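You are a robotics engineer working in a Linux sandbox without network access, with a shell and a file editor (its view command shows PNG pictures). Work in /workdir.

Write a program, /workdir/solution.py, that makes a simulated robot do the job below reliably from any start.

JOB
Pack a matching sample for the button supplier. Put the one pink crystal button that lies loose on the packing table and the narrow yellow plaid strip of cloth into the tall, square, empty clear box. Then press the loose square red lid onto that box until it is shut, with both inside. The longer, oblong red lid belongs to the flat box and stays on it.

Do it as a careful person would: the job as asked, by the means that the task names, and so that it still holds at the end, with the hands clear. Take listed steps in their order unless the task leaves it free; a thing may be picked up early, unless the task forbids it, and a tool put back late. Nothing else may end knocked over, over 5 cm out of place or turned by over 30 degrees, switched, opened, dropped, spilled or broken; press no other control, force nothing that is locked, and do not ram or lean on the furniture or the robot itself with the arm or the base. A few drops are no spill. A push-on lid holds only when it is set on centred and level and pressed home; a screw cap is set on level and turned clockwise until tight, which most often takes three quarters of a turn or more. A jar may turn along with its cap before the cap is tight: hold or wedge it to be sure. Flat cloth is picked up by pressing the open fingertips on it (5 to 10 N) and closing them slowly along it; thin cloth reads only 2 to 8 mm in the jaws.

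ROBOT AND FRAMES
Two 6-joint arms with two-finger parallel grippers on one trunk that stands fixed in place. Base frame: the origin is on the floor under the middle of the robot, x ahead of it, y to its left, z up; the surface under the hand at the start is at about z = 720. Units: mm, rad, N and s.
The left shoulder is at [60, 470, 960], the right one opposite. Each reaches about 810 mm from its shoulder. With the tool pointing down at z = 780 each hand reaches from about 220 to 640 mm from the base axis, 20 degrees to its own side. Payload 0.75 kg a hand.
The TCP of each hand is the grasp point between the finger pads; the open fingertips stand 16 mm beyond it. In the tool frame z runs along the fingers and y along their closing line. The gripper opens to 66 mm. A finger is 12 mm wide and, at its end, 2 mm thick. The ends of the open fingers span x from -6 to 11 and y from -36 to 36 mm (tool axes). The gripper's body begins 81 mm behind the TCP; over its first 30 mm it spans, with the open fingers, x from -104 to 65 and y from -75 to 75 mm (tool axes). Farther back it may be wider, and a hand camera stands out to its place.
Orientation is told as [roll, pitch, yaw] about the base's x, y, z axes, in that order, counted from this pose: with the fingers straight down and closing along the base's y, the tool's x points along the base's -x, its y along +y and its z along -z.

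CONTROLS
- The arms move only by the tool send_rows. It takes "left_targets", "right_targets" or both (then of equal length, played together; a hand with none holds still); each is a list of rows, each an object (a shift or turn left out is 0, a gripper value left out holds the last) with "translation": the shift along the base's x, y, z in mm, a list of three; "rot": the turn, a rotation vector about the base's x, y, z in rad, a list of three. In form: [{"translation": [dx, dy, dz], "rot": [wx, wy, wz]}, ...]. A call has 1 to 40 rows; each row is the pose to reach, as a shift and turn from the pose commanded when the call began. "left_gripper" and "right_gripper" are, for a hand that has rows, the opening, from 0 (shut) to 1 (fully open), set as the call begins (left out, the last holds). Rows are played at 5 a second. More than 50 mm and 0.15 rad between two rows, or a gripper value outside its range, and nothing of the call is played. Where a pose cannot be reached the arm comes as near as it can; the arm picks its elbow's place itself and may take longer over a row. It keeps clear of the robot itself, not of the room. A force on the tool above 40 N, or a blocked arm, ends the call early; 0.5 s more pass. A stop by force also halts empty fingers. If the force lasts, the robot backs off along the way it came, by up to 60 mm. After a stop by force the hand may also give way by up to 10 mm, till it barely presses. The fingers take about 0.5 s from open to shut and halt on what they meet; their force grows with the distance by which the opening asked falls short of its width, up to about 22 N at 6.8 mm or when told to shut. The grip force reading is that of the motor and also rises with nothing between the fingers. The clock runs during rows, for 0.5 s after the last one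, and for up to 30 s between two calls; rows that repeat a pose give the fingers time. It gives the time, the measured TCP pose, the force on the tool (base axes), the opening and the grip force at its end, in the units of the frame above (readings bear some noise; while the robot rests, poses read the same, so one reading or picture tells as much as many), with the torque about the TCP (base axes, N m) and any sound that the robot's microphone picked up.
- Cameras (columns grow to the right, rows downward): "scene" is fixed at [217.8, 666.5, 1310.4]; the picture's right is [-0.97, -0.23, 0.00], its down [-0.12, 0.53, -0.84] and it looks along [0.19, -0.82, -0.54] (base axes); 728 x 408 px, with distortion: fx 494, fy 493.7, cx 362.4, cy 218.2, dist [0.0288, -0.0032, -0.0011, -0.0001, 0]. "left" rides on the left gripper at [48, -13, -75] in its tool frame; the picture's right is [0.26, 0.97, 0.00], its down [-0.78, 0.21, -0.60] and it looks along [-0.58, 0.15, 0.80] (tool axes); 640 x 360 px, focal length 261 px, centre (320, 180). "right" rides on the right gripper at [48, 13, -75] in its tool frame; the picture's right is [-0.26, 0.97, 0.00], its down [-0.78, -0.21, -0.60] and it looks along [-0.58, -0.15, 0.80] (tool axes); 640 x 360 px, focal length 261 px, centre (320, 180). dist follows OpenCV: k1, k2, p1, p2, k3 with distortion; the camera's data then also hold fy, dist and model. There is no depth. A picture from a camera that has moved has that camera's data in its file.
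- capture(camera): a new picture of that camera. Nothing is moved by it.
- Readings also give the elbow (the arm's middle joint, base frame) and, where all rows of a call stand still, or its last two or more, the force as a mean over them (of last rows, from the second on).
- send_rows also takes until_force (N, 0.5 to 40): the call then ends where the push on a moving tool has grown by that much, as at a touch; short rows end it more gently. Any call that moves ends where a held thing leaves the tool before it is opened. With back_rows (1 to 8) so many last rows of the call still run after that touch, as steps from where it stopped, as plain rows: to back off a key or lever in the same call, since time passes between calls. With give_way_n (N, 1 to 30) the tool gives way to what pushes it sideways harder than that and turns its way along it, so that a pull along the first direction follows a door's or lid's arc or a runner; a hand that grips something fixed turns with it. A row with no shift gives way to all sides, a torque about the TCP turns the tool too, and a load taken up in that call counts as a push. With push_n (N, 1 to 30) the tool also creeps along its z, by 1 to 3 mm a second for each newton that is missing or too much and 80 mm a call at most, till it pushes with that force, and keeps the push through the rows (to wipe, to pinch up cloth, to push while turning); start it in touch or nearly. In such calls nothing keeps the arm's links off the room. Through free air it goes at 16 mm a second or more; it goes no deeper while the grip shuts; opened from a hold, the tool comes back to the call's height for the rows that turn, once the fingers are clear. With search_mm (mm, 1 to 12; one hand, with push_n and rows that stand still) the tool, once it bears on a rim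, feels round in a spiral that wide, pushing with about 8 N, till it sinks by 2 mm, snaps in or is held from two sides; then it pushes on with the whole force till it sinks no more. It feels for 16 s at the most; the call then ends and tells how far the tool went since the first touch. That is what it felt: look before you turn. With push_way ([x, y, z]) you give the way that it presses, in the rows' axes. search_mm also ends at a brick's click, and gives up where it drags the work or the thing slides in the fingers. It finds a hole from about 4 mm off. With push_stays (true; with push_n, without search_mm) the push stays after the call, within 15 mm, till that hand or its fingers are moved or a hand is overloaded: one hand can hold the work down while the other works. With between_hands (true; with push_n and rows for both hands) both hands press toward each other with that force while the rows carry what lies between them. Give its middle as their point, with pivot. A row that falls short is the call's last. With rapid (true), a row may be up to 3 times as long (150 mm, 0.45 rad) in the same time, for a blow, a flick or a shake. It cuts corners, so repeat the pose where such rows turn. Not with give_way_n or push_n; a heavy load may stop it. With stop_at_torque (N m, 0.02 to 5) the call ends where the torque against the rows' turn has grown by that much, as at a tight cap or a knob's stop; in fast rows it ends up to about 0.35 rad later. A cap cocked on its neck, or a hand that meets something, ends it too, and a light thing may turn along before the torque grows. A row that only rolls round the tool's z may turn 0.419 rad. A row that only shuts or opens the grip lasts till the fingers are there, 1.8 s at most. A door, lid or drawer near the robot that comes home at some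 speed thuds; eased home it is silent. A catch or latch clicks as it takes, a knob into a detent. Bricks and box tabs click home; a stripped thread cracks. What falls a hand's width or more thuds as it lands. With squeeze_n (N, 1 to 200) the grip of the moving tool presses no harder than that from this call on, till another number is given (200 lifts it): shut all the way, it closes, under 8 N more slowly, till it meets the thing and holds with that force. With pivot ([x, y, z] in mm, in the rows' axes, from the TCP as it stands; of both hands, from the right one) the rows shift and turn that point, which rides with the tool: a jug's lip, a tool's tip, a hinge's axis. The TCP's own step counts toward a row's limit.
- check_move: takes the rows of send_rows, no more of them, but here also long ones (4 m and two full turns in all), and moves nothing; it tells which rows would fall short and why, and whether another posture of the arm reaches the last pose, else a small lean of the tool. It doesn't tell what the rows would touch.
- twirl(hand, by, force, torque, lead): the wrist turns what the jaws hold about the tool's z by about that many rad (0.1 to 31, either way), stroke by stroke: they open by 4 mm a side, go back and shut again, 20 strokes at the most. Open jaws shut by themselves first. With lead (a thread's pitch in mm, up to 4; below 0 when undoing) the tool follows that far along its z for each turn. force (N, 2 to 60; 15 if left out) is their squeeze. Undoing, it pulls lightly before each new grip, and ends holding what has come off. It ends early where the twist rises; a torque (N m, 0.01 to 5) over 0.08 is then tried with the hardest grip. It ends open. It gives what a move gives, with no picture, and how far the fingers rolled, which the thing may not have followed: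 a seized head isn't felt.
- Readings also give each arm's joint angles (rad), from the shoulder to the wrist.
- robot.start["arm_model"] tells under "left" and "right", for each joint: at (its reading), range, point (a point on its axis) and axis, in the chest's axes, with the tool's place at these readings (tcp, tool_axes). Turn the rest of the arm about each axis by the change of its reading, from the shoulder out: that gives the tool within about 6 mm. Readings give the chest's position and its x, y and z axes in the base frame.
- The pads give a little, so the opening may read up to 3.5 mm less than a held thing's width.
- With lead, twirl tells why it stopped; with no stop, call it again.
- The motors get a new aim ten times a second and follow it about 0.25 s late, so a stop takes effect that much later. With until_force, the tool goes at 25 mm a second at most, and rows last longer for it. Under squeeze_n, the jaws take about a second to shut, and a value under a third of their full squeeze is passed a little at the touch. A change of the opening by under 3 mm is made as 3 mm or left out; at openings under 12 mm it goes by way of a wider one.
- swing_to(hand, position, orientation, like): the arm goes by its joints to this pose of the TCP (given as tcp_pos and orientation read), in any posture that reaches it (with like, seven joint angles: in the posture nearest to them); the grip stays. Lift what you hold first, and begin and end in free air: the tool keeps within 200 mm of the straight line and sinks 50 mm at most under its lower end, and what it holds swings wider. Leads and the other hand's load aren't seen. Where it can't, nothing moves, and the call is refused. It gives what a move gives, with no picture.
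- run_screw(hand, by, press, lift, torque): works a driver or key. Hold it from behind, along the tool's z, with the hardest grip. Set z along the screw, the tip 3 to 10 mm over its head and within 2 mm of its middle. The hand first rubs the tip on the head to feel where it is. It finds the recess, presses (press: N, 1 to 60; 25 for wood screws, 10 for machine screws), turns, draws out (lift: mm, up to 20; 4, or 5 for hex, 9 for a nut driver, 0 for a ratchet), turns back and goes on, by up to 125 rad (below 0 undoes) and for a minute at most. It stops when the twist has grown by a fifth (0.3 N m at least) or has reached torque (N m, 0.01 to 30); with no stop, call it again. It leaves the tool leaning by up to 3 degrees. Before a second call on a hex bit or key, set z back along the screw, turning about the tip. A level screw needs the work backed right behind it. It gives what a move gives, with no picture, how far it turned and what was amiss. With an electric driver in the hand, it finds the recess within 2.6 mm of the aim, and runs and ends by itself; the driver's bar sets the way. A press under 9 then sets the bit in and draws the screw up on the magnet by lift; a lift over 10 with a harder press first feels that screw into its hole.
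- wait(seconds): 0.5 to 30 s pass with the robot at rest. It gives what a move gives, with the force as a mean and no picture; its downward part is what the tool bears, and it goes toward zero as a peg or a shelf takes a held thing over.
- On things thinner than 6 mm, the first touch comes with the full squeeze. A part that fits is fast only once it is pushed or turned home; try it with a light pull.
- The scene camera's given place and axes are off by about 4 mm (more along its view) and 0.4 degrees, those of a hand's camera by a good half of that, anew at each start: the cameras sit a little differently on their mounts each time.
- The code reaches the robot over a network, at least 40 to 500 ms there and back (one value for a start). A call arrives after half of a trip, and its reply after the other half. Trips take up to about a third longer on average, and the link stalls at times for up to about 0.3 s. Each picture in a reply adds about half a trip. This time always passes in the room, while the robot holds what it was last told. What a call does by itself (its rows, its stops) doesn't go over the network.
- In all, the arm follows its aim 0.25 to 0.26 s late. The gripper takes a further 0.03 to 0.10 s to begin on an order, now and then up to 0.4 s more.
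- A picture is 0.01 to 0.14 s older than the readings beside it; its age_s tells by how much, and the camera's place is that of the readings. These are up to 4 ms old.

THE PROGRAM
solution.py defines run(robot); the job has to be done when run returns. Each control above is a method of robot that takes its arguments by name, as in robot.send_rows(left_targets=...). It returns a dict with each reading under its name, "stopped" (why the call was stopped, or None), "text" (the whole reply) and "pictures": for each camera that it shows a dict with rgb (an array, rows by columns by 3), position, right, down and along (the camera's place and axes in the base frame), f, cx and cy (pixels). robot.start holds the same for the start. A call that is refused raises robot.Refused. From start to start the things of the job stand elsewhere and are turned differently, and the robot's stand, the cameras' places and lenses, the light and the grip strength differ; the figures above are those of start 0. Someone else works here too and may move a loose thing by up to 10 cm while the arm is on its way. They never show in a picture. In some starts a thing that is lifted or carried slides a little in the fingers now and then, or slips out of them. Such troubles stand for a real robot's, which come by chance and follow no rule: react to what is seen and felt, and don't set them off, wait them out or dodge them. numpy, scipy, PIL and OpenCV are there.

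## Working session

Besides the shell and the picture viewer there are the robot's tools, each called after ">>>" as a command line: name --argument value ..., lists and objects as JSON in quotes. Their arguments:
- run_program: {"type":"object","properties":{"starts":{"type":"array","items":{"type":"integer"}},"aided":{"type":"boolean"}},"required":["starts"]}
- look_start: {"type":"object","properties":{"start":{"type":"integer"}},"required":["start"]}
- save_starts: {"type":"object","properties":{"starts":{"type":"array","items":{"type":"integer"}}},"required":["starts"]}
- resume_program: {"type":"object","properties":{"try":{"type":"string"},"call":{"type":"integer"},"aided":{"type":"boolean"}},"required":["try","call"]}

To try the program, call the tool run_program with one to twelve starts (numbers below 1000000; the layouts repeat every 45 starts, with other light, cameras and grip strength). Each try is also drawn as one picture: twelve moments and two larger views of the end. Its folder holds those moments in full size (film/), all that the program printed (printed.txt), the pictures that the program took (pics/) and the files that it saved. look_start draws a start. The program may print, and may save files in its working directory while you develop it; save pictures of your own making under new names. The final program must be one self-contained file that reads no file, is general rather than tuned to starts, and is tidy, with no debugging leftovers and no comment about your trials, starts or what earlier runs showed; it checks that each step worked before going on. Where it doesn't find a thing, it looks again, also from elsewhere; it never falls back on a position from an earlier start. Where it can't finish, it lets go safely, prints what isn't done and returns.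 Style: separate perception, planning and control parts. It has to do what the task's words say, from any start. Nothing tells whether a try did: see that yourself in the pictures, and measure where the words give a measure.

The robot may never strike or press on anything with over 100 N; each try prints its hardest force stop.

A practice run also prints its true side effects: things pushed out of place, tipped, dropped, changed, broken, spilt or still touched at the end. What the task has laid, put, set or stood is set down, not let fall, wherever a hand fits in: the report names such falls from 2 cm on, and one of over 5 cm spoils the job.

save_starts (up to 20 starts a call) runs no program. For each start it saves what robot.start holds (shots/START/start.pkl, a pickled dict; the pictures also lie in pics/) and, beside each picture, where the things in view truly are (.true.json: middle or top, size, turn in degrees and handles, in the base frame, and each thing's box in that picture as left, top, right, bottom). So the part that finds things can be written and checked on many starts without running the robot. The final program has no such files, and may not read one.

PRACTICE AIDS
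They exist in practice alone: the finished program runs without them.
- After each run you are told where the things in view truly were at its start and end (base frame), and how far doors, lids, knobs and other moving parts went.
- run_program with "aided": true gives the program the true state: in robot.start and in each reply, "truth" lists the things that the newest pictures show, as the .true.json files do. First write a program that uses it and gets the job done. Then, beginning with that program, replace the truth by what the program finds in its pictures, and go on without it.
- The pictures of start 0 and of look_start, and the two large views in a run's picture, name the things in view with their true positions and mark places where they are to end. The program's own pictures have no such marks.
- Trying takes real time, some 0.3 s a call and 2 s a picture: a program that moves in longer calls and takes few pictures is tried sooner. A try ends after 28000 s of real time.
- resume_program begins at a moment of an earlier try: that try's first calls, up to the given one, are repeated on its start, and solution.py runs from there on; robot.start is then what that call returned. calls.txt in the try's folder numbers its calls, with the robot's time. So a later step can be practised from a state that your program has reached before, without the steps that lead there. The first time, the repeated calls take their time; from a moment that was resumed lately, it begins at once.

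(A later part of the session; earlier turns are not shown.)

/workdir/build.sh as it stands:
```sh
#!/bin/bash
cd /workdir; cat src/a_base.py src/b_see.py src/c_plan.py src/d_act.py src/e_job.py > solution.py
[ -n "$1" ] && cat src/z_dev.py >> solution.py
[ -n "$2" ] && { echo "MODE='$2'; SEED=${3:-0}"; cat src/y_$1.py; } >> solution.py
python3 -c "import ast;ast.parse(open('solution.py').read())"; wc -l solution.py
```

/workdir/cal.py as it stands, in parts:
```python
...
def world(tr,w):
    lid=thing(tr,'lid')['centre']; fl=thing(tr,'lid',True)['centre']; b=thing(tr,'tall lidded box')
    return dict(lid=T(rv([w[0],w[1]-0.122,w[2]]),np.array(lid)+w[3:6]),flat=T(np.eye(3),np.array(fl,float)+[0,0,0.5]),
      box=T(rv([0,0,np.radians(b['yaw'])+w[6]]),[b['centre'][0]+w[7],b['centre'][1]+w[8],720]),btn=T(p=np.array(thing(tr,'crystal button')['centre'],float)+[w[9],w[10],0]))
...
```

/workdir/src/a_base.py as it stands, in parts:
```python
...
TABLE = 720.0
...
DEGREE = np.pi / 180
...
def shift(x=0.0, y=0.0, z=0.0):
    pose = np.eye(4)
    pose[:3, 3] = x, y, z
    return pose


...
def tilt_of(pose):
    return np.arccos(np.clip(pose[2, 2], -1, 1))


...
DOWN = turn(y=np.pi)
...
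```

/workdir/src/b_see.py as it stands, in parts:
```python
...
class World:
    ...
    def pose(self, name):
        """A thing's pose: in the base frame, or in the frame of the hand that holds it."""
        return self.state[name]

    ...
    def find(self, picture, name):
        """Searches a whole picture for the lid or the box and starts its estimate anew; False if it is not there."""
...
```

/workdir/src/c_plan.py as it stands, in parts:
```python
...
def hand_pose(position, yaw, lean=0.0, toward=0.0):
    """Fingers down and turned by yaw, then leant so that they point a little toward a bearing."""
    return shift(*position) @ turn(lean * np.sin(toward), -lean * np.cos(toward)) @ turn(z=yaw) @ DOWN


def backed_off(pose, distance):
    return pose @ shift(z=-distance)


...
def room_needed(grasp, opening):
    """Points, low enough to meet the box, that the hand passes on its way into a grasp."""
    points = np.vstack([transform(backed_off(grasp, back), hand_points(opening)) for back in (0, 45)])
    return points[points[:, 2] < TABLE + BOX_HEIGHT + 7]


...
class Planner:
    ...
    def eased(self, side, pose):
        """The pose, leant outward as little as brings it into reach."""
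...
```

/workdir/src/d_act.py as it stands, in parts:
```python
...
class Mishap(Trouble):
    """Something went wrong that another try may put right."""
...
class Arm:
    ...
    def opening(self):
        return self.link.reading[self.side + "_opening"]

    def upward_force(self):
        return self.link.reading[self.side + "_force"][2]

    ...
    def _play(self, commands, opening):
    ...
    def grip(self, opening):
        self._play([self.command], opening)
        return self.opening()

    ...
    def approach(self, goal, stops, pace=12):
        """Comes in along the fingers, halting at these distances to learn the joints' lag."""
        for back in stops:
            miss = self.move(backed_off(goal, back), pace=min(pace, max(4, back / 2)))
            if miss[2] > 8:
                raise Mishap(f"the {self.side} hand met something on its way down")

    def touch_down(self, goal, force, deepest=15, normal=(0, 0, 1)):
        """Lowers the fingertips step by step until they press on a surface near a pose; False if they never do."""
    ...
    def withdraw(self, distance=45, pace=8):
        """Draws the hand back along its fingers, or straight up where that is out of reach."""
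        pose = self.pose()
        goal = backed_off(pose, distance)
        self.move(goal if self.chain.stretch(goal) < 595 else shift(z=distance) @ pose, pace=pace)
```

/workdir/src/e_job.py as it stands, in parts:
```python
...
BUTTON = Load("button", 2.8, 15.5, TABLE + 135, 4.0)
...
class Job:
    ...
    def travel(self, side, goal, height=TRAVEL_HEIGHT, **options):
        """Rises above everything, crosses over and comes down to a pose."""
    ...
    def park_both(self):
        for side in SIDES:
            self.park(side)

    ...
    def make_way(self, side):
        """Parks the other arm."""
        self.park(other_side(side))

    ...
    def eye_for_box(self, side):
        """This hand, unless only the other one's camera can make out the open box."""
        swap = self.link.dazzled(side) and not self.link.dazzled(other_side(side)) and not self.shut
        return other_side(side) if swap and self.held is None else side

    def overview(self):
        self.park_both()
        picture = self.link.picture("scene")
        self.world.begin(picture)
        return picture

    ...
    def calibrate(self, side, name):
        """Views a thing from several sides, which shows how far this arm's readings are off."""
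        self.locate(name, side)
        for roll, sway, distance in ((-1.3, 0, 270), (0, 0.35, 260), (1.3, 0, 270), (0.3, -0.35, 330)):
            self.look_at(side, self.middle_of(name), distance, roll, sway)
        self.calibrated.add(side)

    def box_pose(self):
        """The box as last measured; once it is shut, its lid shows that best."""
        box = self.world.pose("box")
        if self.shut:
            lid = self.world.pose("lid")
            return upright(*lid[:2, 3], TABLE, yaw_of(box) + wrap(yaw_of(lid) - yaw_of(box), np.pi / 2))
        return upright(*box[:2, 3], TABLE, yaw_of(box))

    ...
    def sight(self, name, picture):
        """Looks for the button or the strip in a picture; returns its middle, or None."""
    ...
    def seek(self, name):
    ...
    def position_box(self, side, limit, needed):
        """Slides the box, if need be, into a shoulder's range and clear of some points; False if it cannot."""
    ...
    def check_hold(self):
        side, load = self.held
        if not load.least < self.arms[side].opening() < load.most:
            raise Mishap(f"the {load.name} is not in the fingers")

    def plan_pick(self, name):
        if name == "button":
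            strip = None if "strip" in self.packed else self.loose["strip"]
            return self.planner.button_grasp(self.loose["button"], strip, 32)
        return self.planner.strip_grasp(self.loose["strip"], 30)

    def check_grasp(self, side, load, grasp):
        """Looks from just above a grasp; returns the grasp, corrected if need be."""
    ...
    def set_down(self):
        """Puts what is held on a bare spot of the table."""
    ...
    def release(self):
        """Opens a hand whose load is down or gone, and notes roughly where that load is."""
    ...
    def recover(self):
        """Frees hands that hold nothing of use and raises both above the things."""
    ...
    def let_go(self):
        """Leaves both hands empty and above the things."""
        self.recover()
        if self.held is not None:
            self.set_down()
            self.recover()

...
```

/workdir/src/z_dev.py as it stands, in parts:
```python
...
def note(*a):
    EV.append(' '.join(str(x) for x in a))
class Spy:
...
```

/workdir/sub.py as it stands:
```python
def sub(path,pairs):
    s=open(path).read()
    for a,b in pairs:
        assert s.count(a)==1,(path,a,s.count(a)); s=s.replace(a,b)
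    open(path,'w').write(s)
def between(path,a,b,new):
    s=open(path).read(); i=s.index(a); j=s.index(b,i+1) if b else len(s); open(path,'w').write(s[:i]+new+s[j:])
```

```bash
cd /workdir && cat src/y_drop.py | cut -c1-200 | head -n 30; cat > src/y_btn.py <<'E'

# ---- practice: repeated button picks with different ways of closing
EXTRA = {}
_sr = Spy.send_rows
def _send(s, **k):
    k.update(EXTRA); EXTRA.clear(); return _sr(s, **k)
Spy.send_rows = _send
def closing(arm, v):
    o = []
    def g(x, sq=None):
        if sq: EXTRA['squeeze_n'] = sq
        try: arm.grip(x)
        finally: o.append((arm.opening(), arm.link.reading[arm.side + '_finger_force'], arm.upward_force()))
    try:
        if v == 'A': g(20); g(10); g(0)
        if v == 'B': g(20); g(0, 7)
        if v == 'C': g(20); g(0, 12)
        if v == 'D': g(20); g(16); g(10)
        if v == 'E': g(0, 7)
        if v == 'F': g(20); g(0, 5)
    except Mishap as m: o.append('STOP')
    return o
def _run(robot):
    job = Job(robot); res = []
    pic = job.overview()
    if job.world.find(pic, 'box'): job.box_home = job.box_pose()
    for name in job.loose: job.sight(name, pic)
    job.calibrate('left', 'lid'); job.calibrate(job.eye_for_box('left'), 'box')
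    for n in range(SEED):
        v = MODE[n % len(MODE)]; line = f'BTN {v}'
        try:
            job.seek('button'); side, grasp = job.plan_pick('button'); arm = job.arms[side]
            if not job.position_box(side, np.inf, room_needed(grasp, 32)): break
            job.make_way(side); EXTRA['squeeze_n'] = 200
            job.travel(side, backed_off(grasp, 45), opening=32)
            grasp = job.check_grasp(side, BUTTON, grasp); line += f" at {TRUTH.get('button', {}).get('centre')} lean {tilt_of(grasp @ DOWN) / DEGREE:.0f}"
            arm.approach(grasp, (24, 10)); arm.touch_down(grasp, 7); low = arm.pose()
            o = closing(arm, v); line += f' {o}'
            if 'STOP' in o: raise Mishap('stop')
            job.held = side, BUTTON; job.check_hold(); arm.withdraw(35); line += f' lift {arm.opening()}'; job.check_hold()
            up = job.planner.eased(side, hand_pose([340, 60, TABLE + 150], -0.8))
            job.travel(side, up, TABLE + 150, pace=22); line += f' carry {arm.opening()}'; job.check_hold()
            if n >= SEED - 3: job.set_down()
            else:
                job.travel(side, backed_off(low, 45), TABLE + 150, pace=22); line += f' back {arm.opening()}'; job.check_hold()
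                arm.approach(shift(z=3) @ low, (15, 0)); job.release()
            line += ' OK'
        except Mishap as m: line += f' FAIL {str(m)[-90:-40] if len(str(m)) > 60 else m}'
        except Trouble as t: note(line, 'TROUBLE', t); break
        note(line)
        job.recover()
    job.let_go(); job.park_both()
E
./build.sh btn BCA 12
```

```text
# ---- practice only: skip the packing and let the lid fall once, to rehearse the recovery
def _nopack(job, load): job.packed.add(load.name)
Job.pack = _nopack
_pick_lid = Job.pick_lid
def _dropping(job):
    global LID
    _pick_lid(job)
    if getattr(job, 'dropped', False): return
    job.dropped = True
    if MODE == 'upside':
        keep, LID = LID, Load('lid', 1.2, 14.0, TABLE + 135, 9)
        try: job.turn_lid_over(); job.set_down()
        finally: LID = keep
        raise Mishap('turned over on purpose')
    side = job.held[0]; arm = job.arms[side]; rng = np.random.default_rng(int(abs(job.link.robot.start['left_tcp_pos'][2] * 10 + job.link.robot.start['right_tcp_pos'][0] * 100)) + SEED)
    inhand = job.world.pose('lid'); box = job.box_pose(); here = arm.pose(); centre = (here @ inhand)[:3, 3]
    for _ in range(500):
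        share = rng.uniform(0.2, 0.8); spot = centre * (1 - share) + share * box[:3, 3] + rng.normal(0, 35, 3); spot[2] = TABLE + 130; tilt = rng.uniform(5, 60) * DEGREE
        hand = turn(z=rng.uniform(0, 6.28)) @ invert(inhand); out = np.r_[hand[:2, 3], 0] / np.linalg.norm(hand[:2, 3])
        hand = shift(*spot) @ turn(*np.cross(out, [0, 0, tilt])) @ hand
        hand[2, 3] += max(0, TABLE + 100 - transform(hand @ inhand, SHAPES['lid'].hull)[:, 2].min())
        if job.planner.fits(side, hand, 30, job.planner.obstacles('box', 'oblong lid'), 20): break
    else: note('no drop pose'); return
    note('DROP', hand[:3, 3], tilt / DEGREE)
    job.travel(side, job.planner.eased(side, placed_at(here, [*here[:2, 3] - [30, 0], TABLE + 200])), pace=20); job.travel(side, hand, pace=20)
    arm.grip(30); arm.move(job.planner.eased(side, shift(z=30) @ hand))
    raise Mishap('dropped on purpose')
Job.pick_lid = _dropping
2096 solution.py
```

>>> run_program --starts '[76,88,81]' --aided true

```text
start 76: the program ran to its end; ended at 168 s after 100 calls; force stops 0; side effects: none; picture: runs/042_start76/film.png
truly, at the start (base frame, mm): crystal button middle [214.0, 114.0, 723.0], turned -47.0 degrees; tall lidded box middle [494.0, 84.0, 766.0], turned -44.0 degrees; plaid strip middle [426.0, 247.0, 721.0], its own corners [[383.0, 273.0, 721.0], [416.0, 204.0, 724.0], [451.0, 218.0, 721.0], [445.0, 254.0, 721.0]], 100% lying open; lid middle [397.0, -130.0, 791.0], turned -90.0 degrees; lid middle [440.0, -120.0, 779.0], turned 0.0 degrees; flat button box middle [440.0, -120.0, 750.0], turned 0.0 degrees; square tub middle [590.0, -280.0, 754.0], turned -90.0 degrees; lilac crystal button middle [553.0, 237.0, 723.0], turned -6.0 degrees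; lilac crystal button middle [564.0, 211.0, 723.0], turned 26.0 degrees; lilac crystal button middle [566.0, 230.0, 723.0], turned 4.0 degrees; lilac crystal button middle [567.0, 246.0, 723.0], turned -76.0 degrees; lilac crystal button middle [578.0, 218.0, 723.0], turned 86.0 degrees; small zip bag middle [584.0, 237.0, 724.0], its own corners [[532.0, 246.0, 725.0], [556.0, 192.0, 725.0], [637.0, 227.0, 722.0], [612.0, 282.0, 721.0]], 100% lying open; lilac crystal button middle [581.0, 251.0, 723.0], turned -36.0 degrees; lilac crystal button middle [586.0, 237.0, 723.0], turned -86.0 degrees; lilac crystal button middle [595.0, 225.0, 723.0], turned -28.0 degrees
truly, at the end (base frame, mm): tall lidded box middle [494.0, 84.0, 766.0], turned -44.0 degrees; plaid strip middle [426.0, 247.0, 721.0], its own corners [[383.0, 273.0, 721.0], [416.0, 204.0, 724.0], [451.0, 218.0, 721.0], [445.0, 254.0, 721.0]], 100% lying open; lilac crystal button middle [475.0, 434.0, 728.0], turned 84.0 degrees; lilac crystal button middle [474.0, 449.0, 728.0], turned 55.0 degrees; lilac crystal button middle [484.0, 424.0, 729.0], turned 42.0 degrees; lilac crystal button middle [489.0, 437.0, 729.0], turned -66.0 degrees; lilac crystal button middle [488.0, 450.0, 730.0], turned 84.0 degrees; crystal button middle [473.0, 484.0, 727.0], turned -24.0 degrees; lilac crystal button middle [498.0, 426.0, 732.0], turned -13.0 degrees; narrow zip bag of seven lilac buttons middle [504.0, 438.0, 735.0], its own corners [[457.0, 461.0, 730.0], [460.0, 409.0, 729.0], [553.0, 414.0, 738.0], [549.0, 467.0, 739.0]], 100% lying open; lilac crystal button middle [501.0, 445.0, 732.0], turned -43.0 degrees; crystal button middle [474.0, 499.0, 727.0], turned -37.0 degrees; lilac crystal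 button middle [501.0, 480.0, 733.0], turned -53.0 degrees; crystal button middle [491.0, 484.0, 727.0], turned 5.0 degrees; lilac crystal button middle [507.0, 432.0, 727.0], turned -59.0 degrees; narrow zip bag of eight lilac buttons middle [500.0, 492.0, 734.0], its own corners [[547.0, 468.0, 728.0], [544.0, 521.0, 729.0], [452.0, 516.0, 738.0], [455.0, 463.0, 737.0]], 100% lying open

start 88: the program ran to its end; ended at 544 s after 313 calls; force stops 0; side effects: none; picture: runs/042_start88/film.png
truly, at the start (base frame, mm): crystal button middle [284.0, 166.0, 723.0], turned -10.0 degrees; tall lidded box middle [546.0, 66.0, 766.0], turned -8.0 degrees; plaid strip middle [476.0, 247.0, 721.0], its own corners [[433.0, 273.0, 721.0], [466.0, 204.0, 724.0], [501.0, 218.0, 721.0], [495.0, 254.0, 721.0]], 100% lying open; lid middle [447.0, -130.0, 791.0], turned -90.0 degrees; lid middle [490.0, -120.0, 779.0], turned 0.0 degrees; flat button box middle [490.0, -120.0, 750.0], turned 0.0 degrees; square tub middle [640.0, -280.0, 754.0], turned -90.0 degrees
truly, at the end (base frame, mm): crystal button middle [324.0, 217.0, 723.0], turned 132.0 degrees; tall lidded box middle [546.0, 66.0, 766.0], turned -8.0 degrees; plaid strip middle [476.0, 247.0, 721.0], its own corners [[433.0, 273.0, 721.0], [466.0, 204.0, 724.0], [501.0, 218.0, 721.0], [495.0, 254.0, 721.0]], 100% lying open; lilac crystal button middle [525.0, 434.0, 728.0], turned 84.0 degrees; lilac crystal button middle [524.0, 449.0, 728.0], turned 55.0 degrees; lilac crystal button middle [534.0, 424.0, 729.0], turned 42.0 degrees; crystal button middle [523.0, 484.0, 727.0], turned -24.0 degrees; lid middle [447.0, -130.0, 791.0], turned -90.0 degrees; lilac crystal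 button middle [539.0, 437.0, 729.0], turned -66.0 degrees; lilac crystal button middle [538.0, 450.0, 730.0], turned 84.0 degrees; lilac crystal button middle [548.0, 426.0, 732.0], turned -13.0 degrees; narrow zip bag of seven lilac buttons middle [554.0, 438.0, 735.0], its own corners [[507.0, 461.0, 730.0], [510.0, 409.0, 729.0], [603.0, 414.0, 738.0], [599.0, 467.0, 739.0]], 100% lying open; lilac crystal button middle [551.0, 445.0, 732.0], turned -43.0 degrees; crystal button middle [541.0, 484.0, 727.0], turned 5.0 degrees; lilac crystal button middle [551.0, 480.0, 733.0], turned -53.0 degrees; narrow zip bag of eight lilac buttons middle [550.0, 492.0, 734.0], its own corners [[597.0, 468.0, 728.0], [594.0, 521.0, 729.0], [502.0, 516.0, 738.0], [505.0, 463.0, 737.0]], 100% lying open

start 81: the program ran to its end; ended at 504 s after 288 calls; force stops 1, the hardest at 40 N; side effects: none; picture: runs/042_start81/film.png
truly, at the start (base frame, mm): crystal button middle [208.0, 107.0, 723.0], turned -152.0 degrees; tall lidded box middle [524.0, 92.0, 766.0], turned -68.0 degrees; plaid strip middle [426.0, 247.0, 721.0], its own corners [[383.0, 273.0, 721.0], [416.0, 204.0, 724.0], [451.0, 218.0, 721.0], [445.0, 254.0, 721.0]], 100% lying open; lid middle [397.0, -130.0, 791.0], turned -90.0 degrees; lid middle [440.0, -120.0, 779.0], turned 0.0 degrees; flat button box middle [440.0, -120.0, 750.0], turned 0.0 degrees; lilac crystal button middle [553.0, 237.0, 723.0], turned -6.0 degrees; lilac crystal button middle [564.0, 211.0, 723.0], turned 26.0 degrees; lilac crystal button middle [566.0, 230.0, 723.0], turned 4.0 degrees; lilac crystal button middle [578.0, 218.0, 723.0], turned 86.0 degrees; lilac crystal button middle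 [567.0, 246.0, 723.0], turned -76.0 degrees; small zip bag middle [584.0, 237.0, 724.0], its own corners [[532.0, 246.0, 725.0], [556.0, 192.0, 725.0], [637.0, 227.0, 722.0], [612.0, 282.0, 721.0]], 100% lying open; lilac crystal button middle [586.0, 237.0, 723.0], turned -86.0 degrees; lilac crystal button middle [581.0, 251.0, 723.0], turned -36.0 degrees; lilac crystal button middle [595.0, 225.0, 723.0], turned -28.0 degrees
truly, at the end (base frame, mm): crystal button middle [295.0, 220.0, 723.0], turned 126.0 degrees; tall lidded box middle [524.0, 92.0, 766.0], turned -68.0 degrees; plaid strip middle [426.0, 247.0, 721.0], its own corners [[383.0, 273.0, 721.0], [416.0, 204.0, 724.0], [451.0, 218.0, 721.0], [445.0, 254.0, 721.0]], 100% lying open; lilac crystal button middle [475.0, 434.0, 728.0], turned 84.0 degrees; lilac crystal button middle [474.0, 449.0, 728.0], turned 55.0 degrees; lilac crystal button middle [484.0, 424.0, 729.0], turned 42.0 degrees; crystal button middle [473.0, 484.0, 727.0], turned -24.0 degrees; lilac crystal button middle [489.0, 437.0, 729.0], turned -66.0 degrees; lilac crystal button middle [488.0, 450.0, 730.0], turned 84.0 degrees; lilac crystal button middle [498.0, 426.0, 732.0], turned -13.0 degrees; crystal button middle [474.0, 499.0, 727.0], turned -37.0 degrees; narrow zip bag of seven lilac buttons middle [504.0, 438.0, 735.0], its own corners [[457.0, 461.0, 730.0], [460.0, 409.0, 729.0], [553.0, 414.0, 738.0], [549.0, 467.0, 739.0]], 100% lying open; lilac crystal button middle [501.0, 445.0, 732.0], turned -43.0 degrees; crystal button middle [491.0, 484.0, 727.0], turned 5.0 degrees; lilac crystal button middle [501.0, 480.0, 733.0], turned -53.0 degrees; narrow zip bag of eight lilac buttons middle [500.0,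 492.0, 734.0], its own corners [[547.0, 468.0, 728.0], [544.0, 521.0, 729.0], [452.0, 516.0, 738.0], [455.0, 463.0, 737.0]], 100% lying open
```

```bash
cd /workdir; for s in 76 88 81; do grep "^BTN" runs/042_start$s/events.txt | cut -c1-200; echo; done
```

```text
BTN B at [214.0, 114.0, 723.0] lean 18 [(22.1, 4.5, 14.3), (0.0, 14.5, 12.2)] FAIL the button is not in the fingers
BTN C at [221.0, 114.0, 723.0] lean 18 [(23.0, 6.1, 16.5), (12.8, 10.4, 16.2)] lift 12.6 FAIL ow 8 (left hand): the held thing left the tool; th
BTN A TROUBLE the button was not found

BTN B at [284.0, 166.0, 723.0] lean 0 [(20.6, 2.1, 16.0), (13.4, 6.1, 14.7)] lift 13.3 carry 13.3 back 13.3 OK
BTN C at [283.0, 166.0, 723.0] lean 0 [(20.4, 1.6, 14.6), (13.2, 9.4, 15.0)] lift 13.0 carry 13.0 back 12.7 FAIL ow 5 (left hand): the held thing left the tool; th
BTN A at [305.0, 144.0, 723.0] lean 0 [(20.6, 2.0, 16.8), (12.7, 19.9, 13.8), (12.7, 19.8, 13.3)] lift 12.7 carry 12.7 back 12.7 OK
BTN B at [307.0, 141.0, 723.0] lean 0 [(20.8, 3.1, 13.4), (13.4, 5.3, 13.5)] lift 13.4 carry 13.4 back 13.4 OK
BTN C at [307.0, 143.0, 723.0] lean 0 [(20.6, 1.6, 17.2), (13.1, 9.2, 14.9)] lift 13.0 carry 13.0 back 13.0 OK
BTN A at [307.0, 143.0, 723.0] lean 0 [(20.0, 1.3, 13.0), (12.6, 16.2, 12.5), (12.4, 32.7, 10.0)] lift 12.2 carry 12.2 back 12.2 OK
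BTN B at [306.0, 141.0, 723.0] lean 0 [(21.7, 5.3, 16.6), (18.7, 4.0, 16.0)] FAIL the button is not in the fingers
BTN C at [306.0, 141.0, 723.0] lean 0 [(20.5, 2.2, 11.7), (13.0, 9.2, 13.1)] lift 12.7 carry 12.7 back 12.7 OK
BTN A at [306.0, 142.0, 723.0] lean 0 [(20.6, 2.1, 17.3), (12.4, 16.3, 15.6), (12.1, 33.1, 14.7)] lift 12.0 carry 4.2 back 4.2 OK
BTN B at [315.0, 144.0, 723.0] lean 0 [(20.0, 0.5, 13.4), (13.4, 5.8, 11.5)] lift 13.3 carry 13.3 OK
BTN C at [323.0, 220.0, 723.0] lean 0 [(21.4, 4.7, 12.2), (13.0, 10.2, 11.7)] lift 12.7 carry 12.7 FAIL ow 4 (left hand): the held thing left the tool; th
BTN A at [399.0, 291.0, 723.0] lean 0 [(21.4, 4.7, 13.2), (12.7, 18.9, 13.9), (12.4, 32.7, 12.9)] lift 12.4 carry 12.1 OK

BTN B at [208.0, 107.0, 723.0] lean 26 [(22.2, 5.9, 15.4), (22.2, 6.1, 16.0)] FAIL the button is not in the fingers
BTN C at [208.0, 107.0, 723.0] lean 26 [(21.2, 5.2, 12.7), (13.0, 10.0, 12.4)] lift 13.0 carry 12.5 back 12.5 OK
BTN A at [210.0, 111.0, 723.0] lean 26 [(21.0, 4.1, 12.3), (12.5, 15.4, 12.2), (12.2, 33.3, 13.7)] lift 12.2 carry 12.2 back 4.2 OK
BTN B at [211.0, 118.0, 723.0] lean 26 [(22.8, 7.7, 18.0), (22.2, 6.1, 19.6)] FAIL the button is not in the fingers
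BTN C at [211.0, 118.0, 723.0] lean 26 [(21.8, 4.6, 13.6), (13.0, 9.6, 14.4)] lift 12.8 FAIL w 11 (left hand): the held thing left the tool; th
BTN A at [293.0, 262.0, 723.0] lean 0 [(22.2, 7.5, 18.6), (12.8, 20.3, 17.3), (12.8, 20.3, 18.4)] lift 12.8 carry 12.8 back 12.8 OK
BTN B at [291.0, 261.0, 723.0] lean 0 [(21.0, 5.3, 14.1), (21.0, 4.0, 15.2)] FAIL the button is not in the fingers
BTN C at [291.0, 261.0, 723.0] lean 0 [(25.2, 0.0, -0.9), 'STOP'] FAIL stop
BTN A at [291.0, 261.0, 723.0] lean 0 [(21.0, 3.6, 17.5), (12.5, 19.2, 19.6), (12.2, 33.0, 19.9)] lift 12.2 FAIL w 16 (left hand): the held thing left the tool; th
BTN B at [392.0, 159.0, 723.0] lean 0 [(20.2, 1.0, 13.8), (13.0, 7.8, 13.0)] lift 13.0 carry 13.0 OK
BTN C at [292.0, 222.0, 723.0] lean 0 [(21.2, 4.6, 13.4), (13.0, 10.0, 17.5)] lift 12.8 carry 12.8 FAIL ow 6 (left hand): the held thing left the tool; th
BTN A at [365.0, 292.0, 723.0] lean 0 [(21.0, 2.9, 16.5), (12.8, 20.1, 13.6), (12.5, 33.0, 12.2)] lift 12.5 carry 12.5 OK
```

```bash
cd /workdir && grep -n "" runs/042_start76/events.txt | sed -n '38,100p' | cut -c1-150 | grep -v "  see" | head -n 60
```

```text
38:== position_box #31 t=45.0 left
39:  mv #32 l [246.3 114.5 855. ] miss [-1.5  3.4 -2.9] op 32.0 F [-9.4, 12.5, 0.6] str 445 
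40:  mv #33 l [227.8 114.5 764.3] miss [1.1 1.6 1.3] op 32.0 F [3.4, -2.0, 5.5] str 423 
42:  mv #35 l [219.4 115.4 744.4] miss [-0.1  0.1  0.3] op 32.0 F [3.1, -3.0, 5.6] str 418 
43:  mv #36 l [215.1 115.4 731.1] miss [ 0.4  0.2 -0.1] op 32.0 F [3.8, -3.0, 5.1] str 416 
44:  mv #37 l [212.  115.4 727.5] miss [-0.2  1.9 -1.5] op 32.0 F [0.1, 3.1, 5.5] str 415 touch
45:  mv #41 l [212.  115.4 719.5] miss [-1.3  1.7  1.6] op 31.7 F [-2.3, 6.5, 9.7] str 415 touch
46:  mv #42 l [212.  115.4 717.5] miss [-1.4  2.   2.8] op 31.1 F [-3.4, 8.9, 14.7] str 415 touch
47:  grip l 20 -> 22.1
48:  grip l 0 -> 0.0
49:BTN B at [214.0, 114.0, 723.0] lean 18 [(22.1, 4.5, 14.3), (0.0, 14.5, 12.2)] FAIL the button is not in the fingers
50:== recover #44 t=67.2
51:  grip l 26 -> 25.9
52:  grip l 25.9 -> 25.9
53:  mv #47 l [223.3 114.7 758.8] miss [-1.8 -0.8 -1.8] op 25.9 F [-2.2, 1.0, -9.4] str 421 
54:  mv #48 l [221.5 113.9 855. ] miss [ 0.8 -0.8 -0.3] op 25.9 F [-1.5, 1.5, -8.6] str 435 
55:  mv #49 l [173.8 164.6 909.4] miss [-1.5 -1.2  1. ] op 66.1 F [5.6, -11.3, -1.4] str 370 
57:  sight button left [221.9 115.  722.6] [221.0, 114.0, 723.0]
58:== position_box #50 t=79.1 left
59:  mv #51 l [251.9 115.  855. ] miss [-1.7  3.5 -2.6] op 32.0 F [-10.2, 12.4, -0.2] str 448 
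60:  mv #52 l [233.4 115.  764.3] miss [ 1.4 -0.7 -0. ] op 32.0 F [2.6, -2.4, 5.5] str 426 
62:  mv #54 l [224.8 115.7 744.4] miss [-1.3  0.6  0.8] op 32.0 F [2.5, -3.1, 5.5] str 420 
63:  mv #55 l [220.4 115.7 731.1] miss [ 0.3  1.2 -0.6] op 32.0 F [0.7, -1.4, 5.5] str 419 
64:  mv #56 l [217.4 115.7 727.5] miss [ 0.8 -0.8  1.3] op 32.0 F [2.8, -2.3, 6.3] str 417 touch
65:  mv #57 l [217.4 115.7 725.5] miss [-0.1 -0.7  1.6] op 32.0 F [3.7, -3.7, 5.3] str 417 touch
66:  mv #60 l [217.4 115.7 719.5] miss [0.  0.  2.5] op 32.0 F [-1.2, 5.3, 10.7] str 418 touch
67:  mv #61 l [217.4 115.7 717.5] miss [0.  0.  4.5] op 32.0 F [1.6, 4.7, 15.4] str 418 touch
68:  grip l 20 -> 23.0
69:  grip l 0 -> 12.8
70:  mv #64 l [228.6 116.8 755. ] miss [ 0.8 -0.3  0.4] op 12.6 F [-2.5, 1.6, -9.9] str 422 
71:   !! thud stopped in row 8 (left hand): the held thing left the tool; the commanded pose is now the measured one
72:BTN C at [221.0, 114.0, 723.0] lean 18 [(23.0, 6.1, 16.5), (12.8, 10.4, 16.2)] lift 12.6 FAIL ow 8 (left hand): the held thing left the tool; th
73:== recover #65 t=103.9
74:  grip l 26 -> 25.9
75:  mv #67 l [212.3 155.2 909.4] miss [-1.4 -0.4 -2.2] op 66.1 F [8.6, -13.1, 0.1] str 392 
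77:  sight button left None [155.0, 91.0, 723.0]
78:  mv #69 l [164.4 121.1 984.2] miss [-0.7  0.1 -0.2] op 66.1 F [-3.1, 13.8, -5.4] str 439 
80:  sight button left None [155.0, 91.0, 723.0]
81:  mv #71 l [ 290.  400. 1000.] miss [3.5 1.3 6.2] op 66.1 F [-10.0, 2.7, -7.9] str 355 
82:  mv #72 r [212.1  42.1 946.3] miss [-1.1 -0.8 -4.1] op 66.1 F [-6.6, -24.3, -5.6] str 576 
84:  sight button right None [155.0, 91.0, 723.0]
85:  mv #74 r [ 290. -400. 1000.] miss [3.  1.1 2.9] op 66.1 F [11.2, 5.4, 2.3] str 355 
86:  sight button scene None [155.0, 91.0, 723.0]
87:  mv #76 l [ 368.1  111.7 1033. ] miss [-5.1 -1.7 -7.6] op 66.1 F [-15.1, 18.3, -10.2] str 558 
89:  sight button left None [155.0, 91.0, 723.0]
90:  mv #78 l [ 290.  400. 1000.] miss [7.5 1.4 6.6] op 66.1 F [11.8, -5.6, 4.5] str 355 
91:  mv #79 r [ 361.3 -167.8 1032.3] miss [ 0.7 -2.8  0. ] op 66.1 F [-11.1, -12.1, -7.1] str 519 
93:  sight button right None [155.0, 91.0, 723.0]
94:  mv #81 r [ 290. -400. 1000.] miss [-0.6  0.4  0.6] op 66.1 F [10.3, 4.1, 4.1] str 355 
95:  mv #82 l [ 357.   267.2 1032.9] miss [-6.  -1.2 -1.8] op 66.1 F [-10.6, 8.6, -7.8] str 465 
97:  sight button left None [155.0, 91.0, 723.0]
98:  mv #84 l [ 232.1  129.  1032.9] miss [-1.9 -1.2  0.1] op 66.1 F [-5.9, 14.5, -9.8] str 483 
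100:  sight button left None [155.0, 91.0, 723.0]
```

View /workdir/runs/042_start76/film.png

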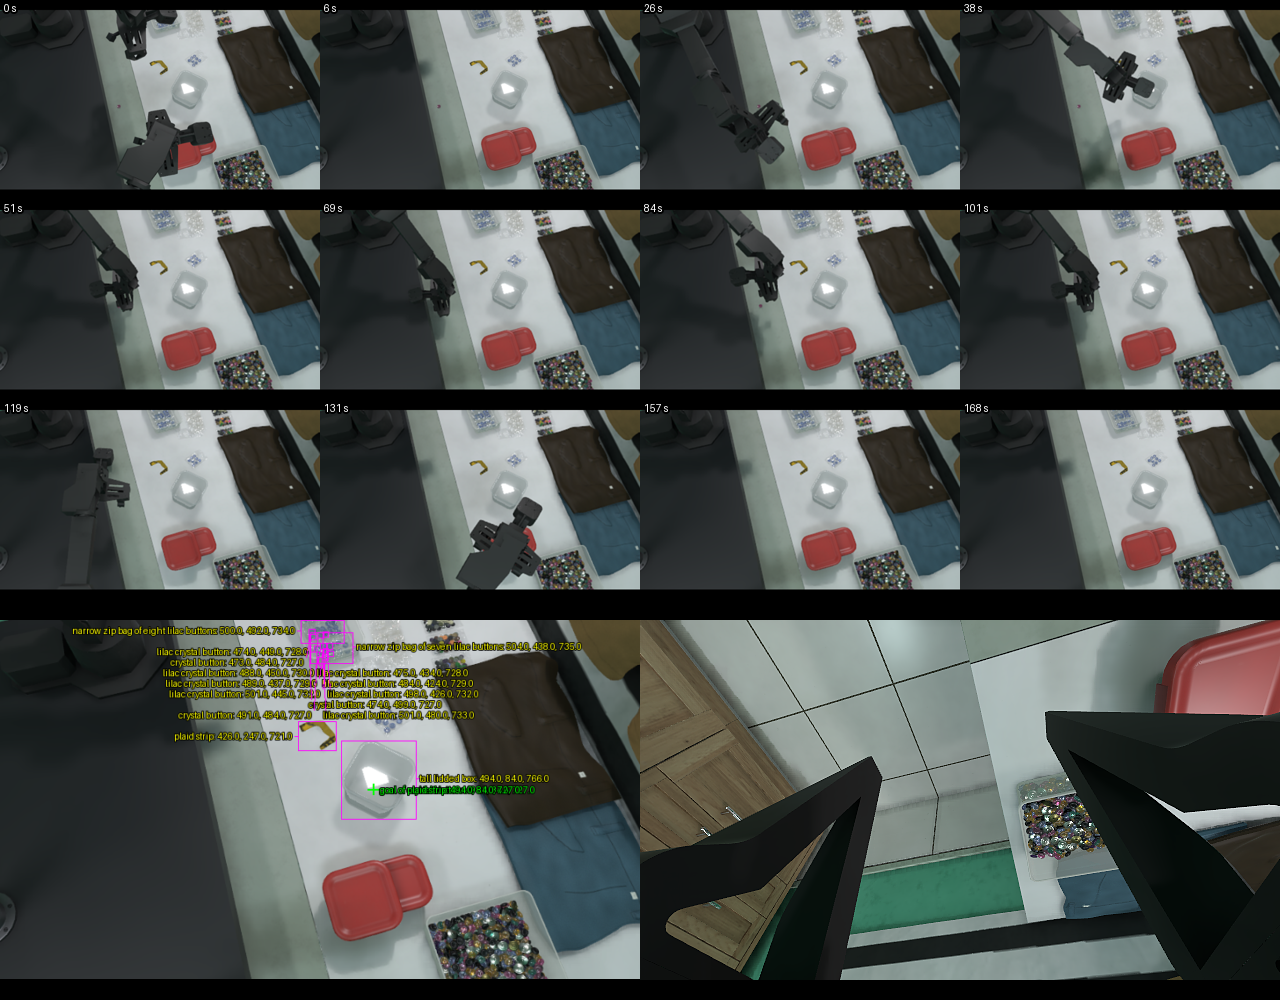

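```bash
cd /workdir && python3 - <<'E'
from sub import *
sub('src/y_btn.py',[("""        if v == 'F': g(20); g(0, 5)
""","""        if v in 'PQR': g(20); g(0, 12)
"""),
("""job.check_hold(); arm.withdraw(35); line += f' lift {arm.opening()}'; job.check_hold()
""","""job.check_hold()
            if v in 'PQR': EXTRA['squeeze_n'] = {'P': 4, 'Q': 7, 'R': 200}[v]
            arm.withdraw(12); line += f" lift {arm.opening()} ff {arm.link.reading[arm.side + '_finger_force']} rest"; job.check_hold()
            for _ in range(3): arm._play([arm.command] * 25, None); line += f' {arm.opening()}'; job.check_hold()
"""),
("line += f' {o}'","line += f' {o[-1]}'")])
E
./build.sh btn PQR 12
```

```text
2099 solution.py
```

>>> run_program --starts '[88,70,50,63]' --aided true

```text
start 88: the program ran to its end; ended at 733 s after 337 calls; force stops 0; side effects: none; picture: runs/043_start88/film.png
truly, at the start (base frame, mm): crystal button middle [284.0, 166.0, 723.0], turned -10.0 degrees; tall lidded box middle [546.0, 66.0, 766.0], turned -8.0 degrees; plaid strip middle [476.0, 247.0, 721.0], its own corners [[433.0, 273.0, 721.0], [466.0, 204.0, 724.0], [501.0, 218.0, 721.0], [495.0, 254.0, 721.0]], 100% lying open; lid middle [447.0, -130.0, 791.0], turned -90.0 degrees; lid middle [490.0, -120.0, 779.0], turned 0.0 degrees; flat button box middle [490.0, -120.0, 750.0], turned 0.0 degrees; square tub middle [640.0, -280.0, 754.0], turned -90.0 degrees
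truly, at the end (base frame, mm): crystal button middle [322.0, 220.0, 723.0], turned -10.0 degrees; tall lidded box middle [546.0, 66.0, 766.0], turned -8.0 degrees; plaid strip middle [476.0, 247.0, 721.0], its own corners [[433.0, 273.0, 721.0], [466.0, 204.0, 724.0], [501.0, 218.0, 721.0], [495.0, 254.0, 721.0]], 100% lying open; lid middle [447.0, -130.0, 791.0], turned -90.0 degrees; lilac crystal button middle [525.0, 434.0, 728.0], turned 84.0 degrees; lilac crystal button middle [524.0, 449.0, 728.0], turned 55.0 degrees; lilac crystal button middle [534.0, 424.0, 729.0], turned 42.0 degrees; crystal button middle [523.0, 484.0, 727.0], turned -24.0 degrees; lilac crystal button middle [539.0, 437.0, 729.0], turned -66.0 degrees; lilac crystal button middle [538.0, 450.0, 730.0], turned 84.0 degrees; lilac crystal button middle [548.0, 426.0, 732.0], turned -13.0 degrees; narrow zip bag of seven lilac buttons middle [554.0, 438.0, 735.0], its own corners [[507.0, 461.0, 730.0], [510.0, 409.0, 729.0], [603.0, 414.0, 738.0], [599.0, 467.0, 739.0]], 100% lying open; lilac crystal button middle [551.0, 445.0, 732.0], turned -43.0 degrees; crystal button middle [541.0, 484.0, 727.0], turned 5.0 degrees; lilac crystal button middle [551.0, 480.0, 733.0], turned -53.0 degrees; lilac crystal button middle [549.0, 494.0, 733.0], turned -33.0 degrees

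start 70: the program ran to its end; ended at 645 s after 354 calls; force stops 0; side effects: none; picture: runs/043_start70/film.png
truly, at the start (base frame, mm): crystal button middle [307.0, 193.0, 723.0], turned 44.0 degrees; tall lidded box middle [494.0, 102.0, 766.0], turned -52.0 degrees; plaid strip middle [426.0, 247.0, 721.0], its own corners [[383.0, 273.0, 721.0], [416.0, 204.0, 724.0], [451.0, 218.0, 721.0], [445.0, 254.0, 721.0]], 100% lying open; lid middle [397.0, -130.0, 791.0], turned -90.0 degrees; lid middle [440.0, -120.0, 779.0], turned 0.0 degrees; flat button box middle [440.0, -120.0, 750.0], turned 0.0 degrees; lilac crystal button middle [553.0, 237.0, 723.0], turned -6.0 degrees; lilac crystal button middle [564.0, 211.0, 723.0], turned 26.0 degrees; lilac crystal button middle [566.0, 230.0, 723.0], turned 4.0 degrees; lilac crystal button middle [567.0, 246.0, 723.0], turned -76.0 degrees; lilac crystal button middle [578.0, 218.0, 723.0], turned 86.0 degrees; small zip bag middle [584.0, 237.0, 724.0], its own corners [[532.0, 246.0, 725.0], [556.0, 192.0, 725.0], [637.0, 227.0, 722.0], [612.0, 282.0, 721.0]], 100% lying open; lilac crystal button middle [581.0, 251.0, 723.0], turned -36.0 degrees; lilac crystal button middle [586.0, 237.0, 723.0], turned -86.0 degrees; lilac crystal button middle [595.0, 225.0, 723.0], turned -28.0 degrees; lilac crystal button middle [484.0, 424.0, 729.0], turned 42.0 degrees
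truly, at the end (base frame, mm): crystal button middle [284.0, 208.0, 723.0], turned 98.0 degrees; tall lidded box middle [494.0, 102.0, 766.0], turned -52.0 degrees; plaid strip middle [426.0, 247.0, 721.0], its own corners [[383.0, 273.0, 721.0], [416.0, 204.0, 724.0], [451.0, 218.0, 721.0], [445.0, 254.0, 721.0]], 100% lying open; lilac crystal button middle [475.0, 434.0, 728.0], turned 84.0 degrees; lilac crystal button middle [474.0, 449.0, 728.0], turned 55.0 degrees; lilac crystal button middle [484.0, 424.0, 729.0], turned 42.0 degrees; lilac crystal button middle [489.0, 437.0, 729.0], turned -66.0 degrees; crystal button middle [473.0, 484.0, 727.0], turned -24.0 degrees; lilac crystal button middle [488.0, 450.0, 730.0], turned 84.0 degrees; lilac crystal button middle [498.0, 426.0, 732.0], turned -13.0 degrees; narrow zip bag of seven lilac buttons middle [504.0, 438.0, 735.0], its own corners [[457.0, 461.0, 730.0], [460.0, 409.0, 729.0], [553.0, 414.0, 738.0], [549.0, 467.0, 739.0]], 100% lying open; crystal button middle [474.0, 499.0, 727.0], turned -37.0 degrees; lilac crystal button middle [501.0, 445.0, 732.0], turned -43.0 degrees; crystal button middle [491.0, 484.0, 727.0], turned 5.0 degrees; lilac crystal button middle [501.0, 480.0, 733.0], turned -53.0 degrees; lilac crystal button middle [507.0, 432.0, 727.0], turned -59.0 degrees

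start 50: the program ran to its end; ended at 733 s after 357 calls; force stops 1, the hardest at 40 N; side effects: none; picture: runs/043_start50/film.png
truly, at the start (base frame, mm): crystal button middle [473.0, 184.0, 723.0], turned 64.0 degrees; tall lidded box middle [580.0, 79.0, 766.0], turned 154.0 degrees; plaid strip middle [476.0, 297.0, 721.0], its own corners [[433.0, 323.0, 721.0], [466.0, 254.0, 724.0], [501.0, 268.0, 721.0], [495.0, 304.0, 721.0]], 100% lying open; lid middle [447.0, -80.0, 791.0], turned -90.0 degrees; lid middle [490.0, -70.0, 779.0], turned 0.0 degrees; flat button box middle [490.0, -70.0, 750.0], turned 0.0 degrees; lilac crystal button middle [614.0, 262.0, 723.0], turned 26.0 degrees; lilac crystal button middle [602.0, 287.0, 723.0], turned -6.0 degrees; lilac crystal button middle [616.0, 280.0, 723.0], turned 5.0 degrees; lilac crystal button middle [628.0, 268.0, 723.0], turned 86.0 degrees; lilac crystal button middle [617.0, 297.0, 723.0], turned -76.0 degrees; square tub middle [640.0, -230.0, 754.0], turned -90.0 degrees; small zip bag middle [634.0, 287.0, 724.0], its own corners [[582.0, 296.0, 725.0], [606.0, 242.0, 725.0], [687.0, 278.0, 722.0], [662.0, 332.0, 721.0]], 100% lying open; lilac crystal button middle [636.0, 287.0, 723.0], turned -86.0 degrees; lilac crystal button middle [631.0, 301.0, 723.0], turned -36.0 degrees; lilac crystal button middle [645.0, 275.0, 723.0], turned -28.0 degrees
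truly, at the end (base frame, mm): crystal button middle [314.0, 218.0, 723.0], turned 63.0 degrees; tall lidded box middle [580.0, 79.0, 766.0], turned 154.0 degrees; plaid strip middle [476.0, 297.0, 721.0], its own corners [[433.0, 323.0, 721.0], [466.0, 254.0, 724.0], [501.0, 268.0, 721.0], [495.0, 304.0, 721.0]], 100% lying open; lid middle [447.0, -80.0, 791.0], turned -90.0 degrees; lilac crystal button middle [602.0, 287.0, 723.0], turned -6.0 degrees; lilac crystal button middle [617.0, 297.0, 723.0], turned -76.0 degrees; lilac crystal button middle [616.0, 280.0, 723.0], turned 5.0 degrees; lilac crystal button middle [614.0, 262.0, 723.0], turned 26.0 degrees; lilac crystal button middle [631.0, 301.0, 723.0], turned -36.0 degrees

start 63: the program ran to its end; ended at 747 s after 352 calls; force stops 0; side effects: none; picture: runs/043_start63/film.png
truly, at the start (base frame, mm): crystal button middle [294.0, 8.0, 723.0], turned -136.0 degrees; tall lidded box middle [429.0, -23.0, 766.0], turned 42.0 degrees; plaid strip middle [426.0, 197.0, 721.0], its own corners [[383.0, 223.0, 721.0], [416.0, 154.0, 724.0], [451.0, 168.0, 721.0], [445.0, 204.0, 721.0]], 100% lying open; lid middle [397.0, -180.0, 791.0], turned -90.0 degrees; lid middle [440.0, -170.0, 779.0], turned 0.0 degrees; flat button box middle [440.0, -170.0, 750.0], turned 0.0 degrees; square tub middle [590.0, -330.0, 754.0], turned -90.0 degrees
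truly, at the end (base frame, mm): crystal button middle [326.0, 200.0, 723.0], turned -145.0 degrees; tall lidded box middle [429.0, -23.0, 766.0], turned 42.0 degrees; plaid strip middle [426.0, 197.0, 721.0], its own corners [[383.0, 223.0, 721.0], [416.0, 154.0, 724.0], [451.0, 168.0, 721.0], [445.0, 204.0, 721.0]], 100% lying open; lid middle [397.0, -180.0, 791.0], turned -90.0 degrees; lilac crystal button middle [474.0, 399.0, 728.0], turned 55.0 degrees; lilac crystal button middle [475.0, 384.0, 728.0], turned 84.0 degrees; crystal button middle [473.0, 434.0, 727.0], turned -24.0 degrees; crystal button middle [474.0, 449.0, 727.0], turned -37.0 degrees; lilac crystal button middle [484.0, 374.0, 729.0], turned 42.0 degrees; lilac crystal button middle [488.0, 400.0, 730.0], turned 84.0 degrees; lilac crystal button middle [489.0, 387.0, 729.0], turned -66.0 degrees; lilac crystal button middle [472.0, 484.0, 728.0], turned -72.0 degrees; lilac crystal button middle [498.0, 376.0, 732.0], turned -13.0 degrees; narrow zip bag of seven lilac buttons middle [504.0, 388.0, 735.0], its own corners [[457.0, 411.0, 730.0], [460.0, 359.0, 729.0], [553.0, 364.0, 738.0], [549.0, 417.0, 739.0]], 100% lying open; crystal button middle [491.0, 434.0, 727.0], turned 5.0 degrees; lilac crystal button middle [501.0, 430.0, 733.0], turned -53.0 degrees
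```

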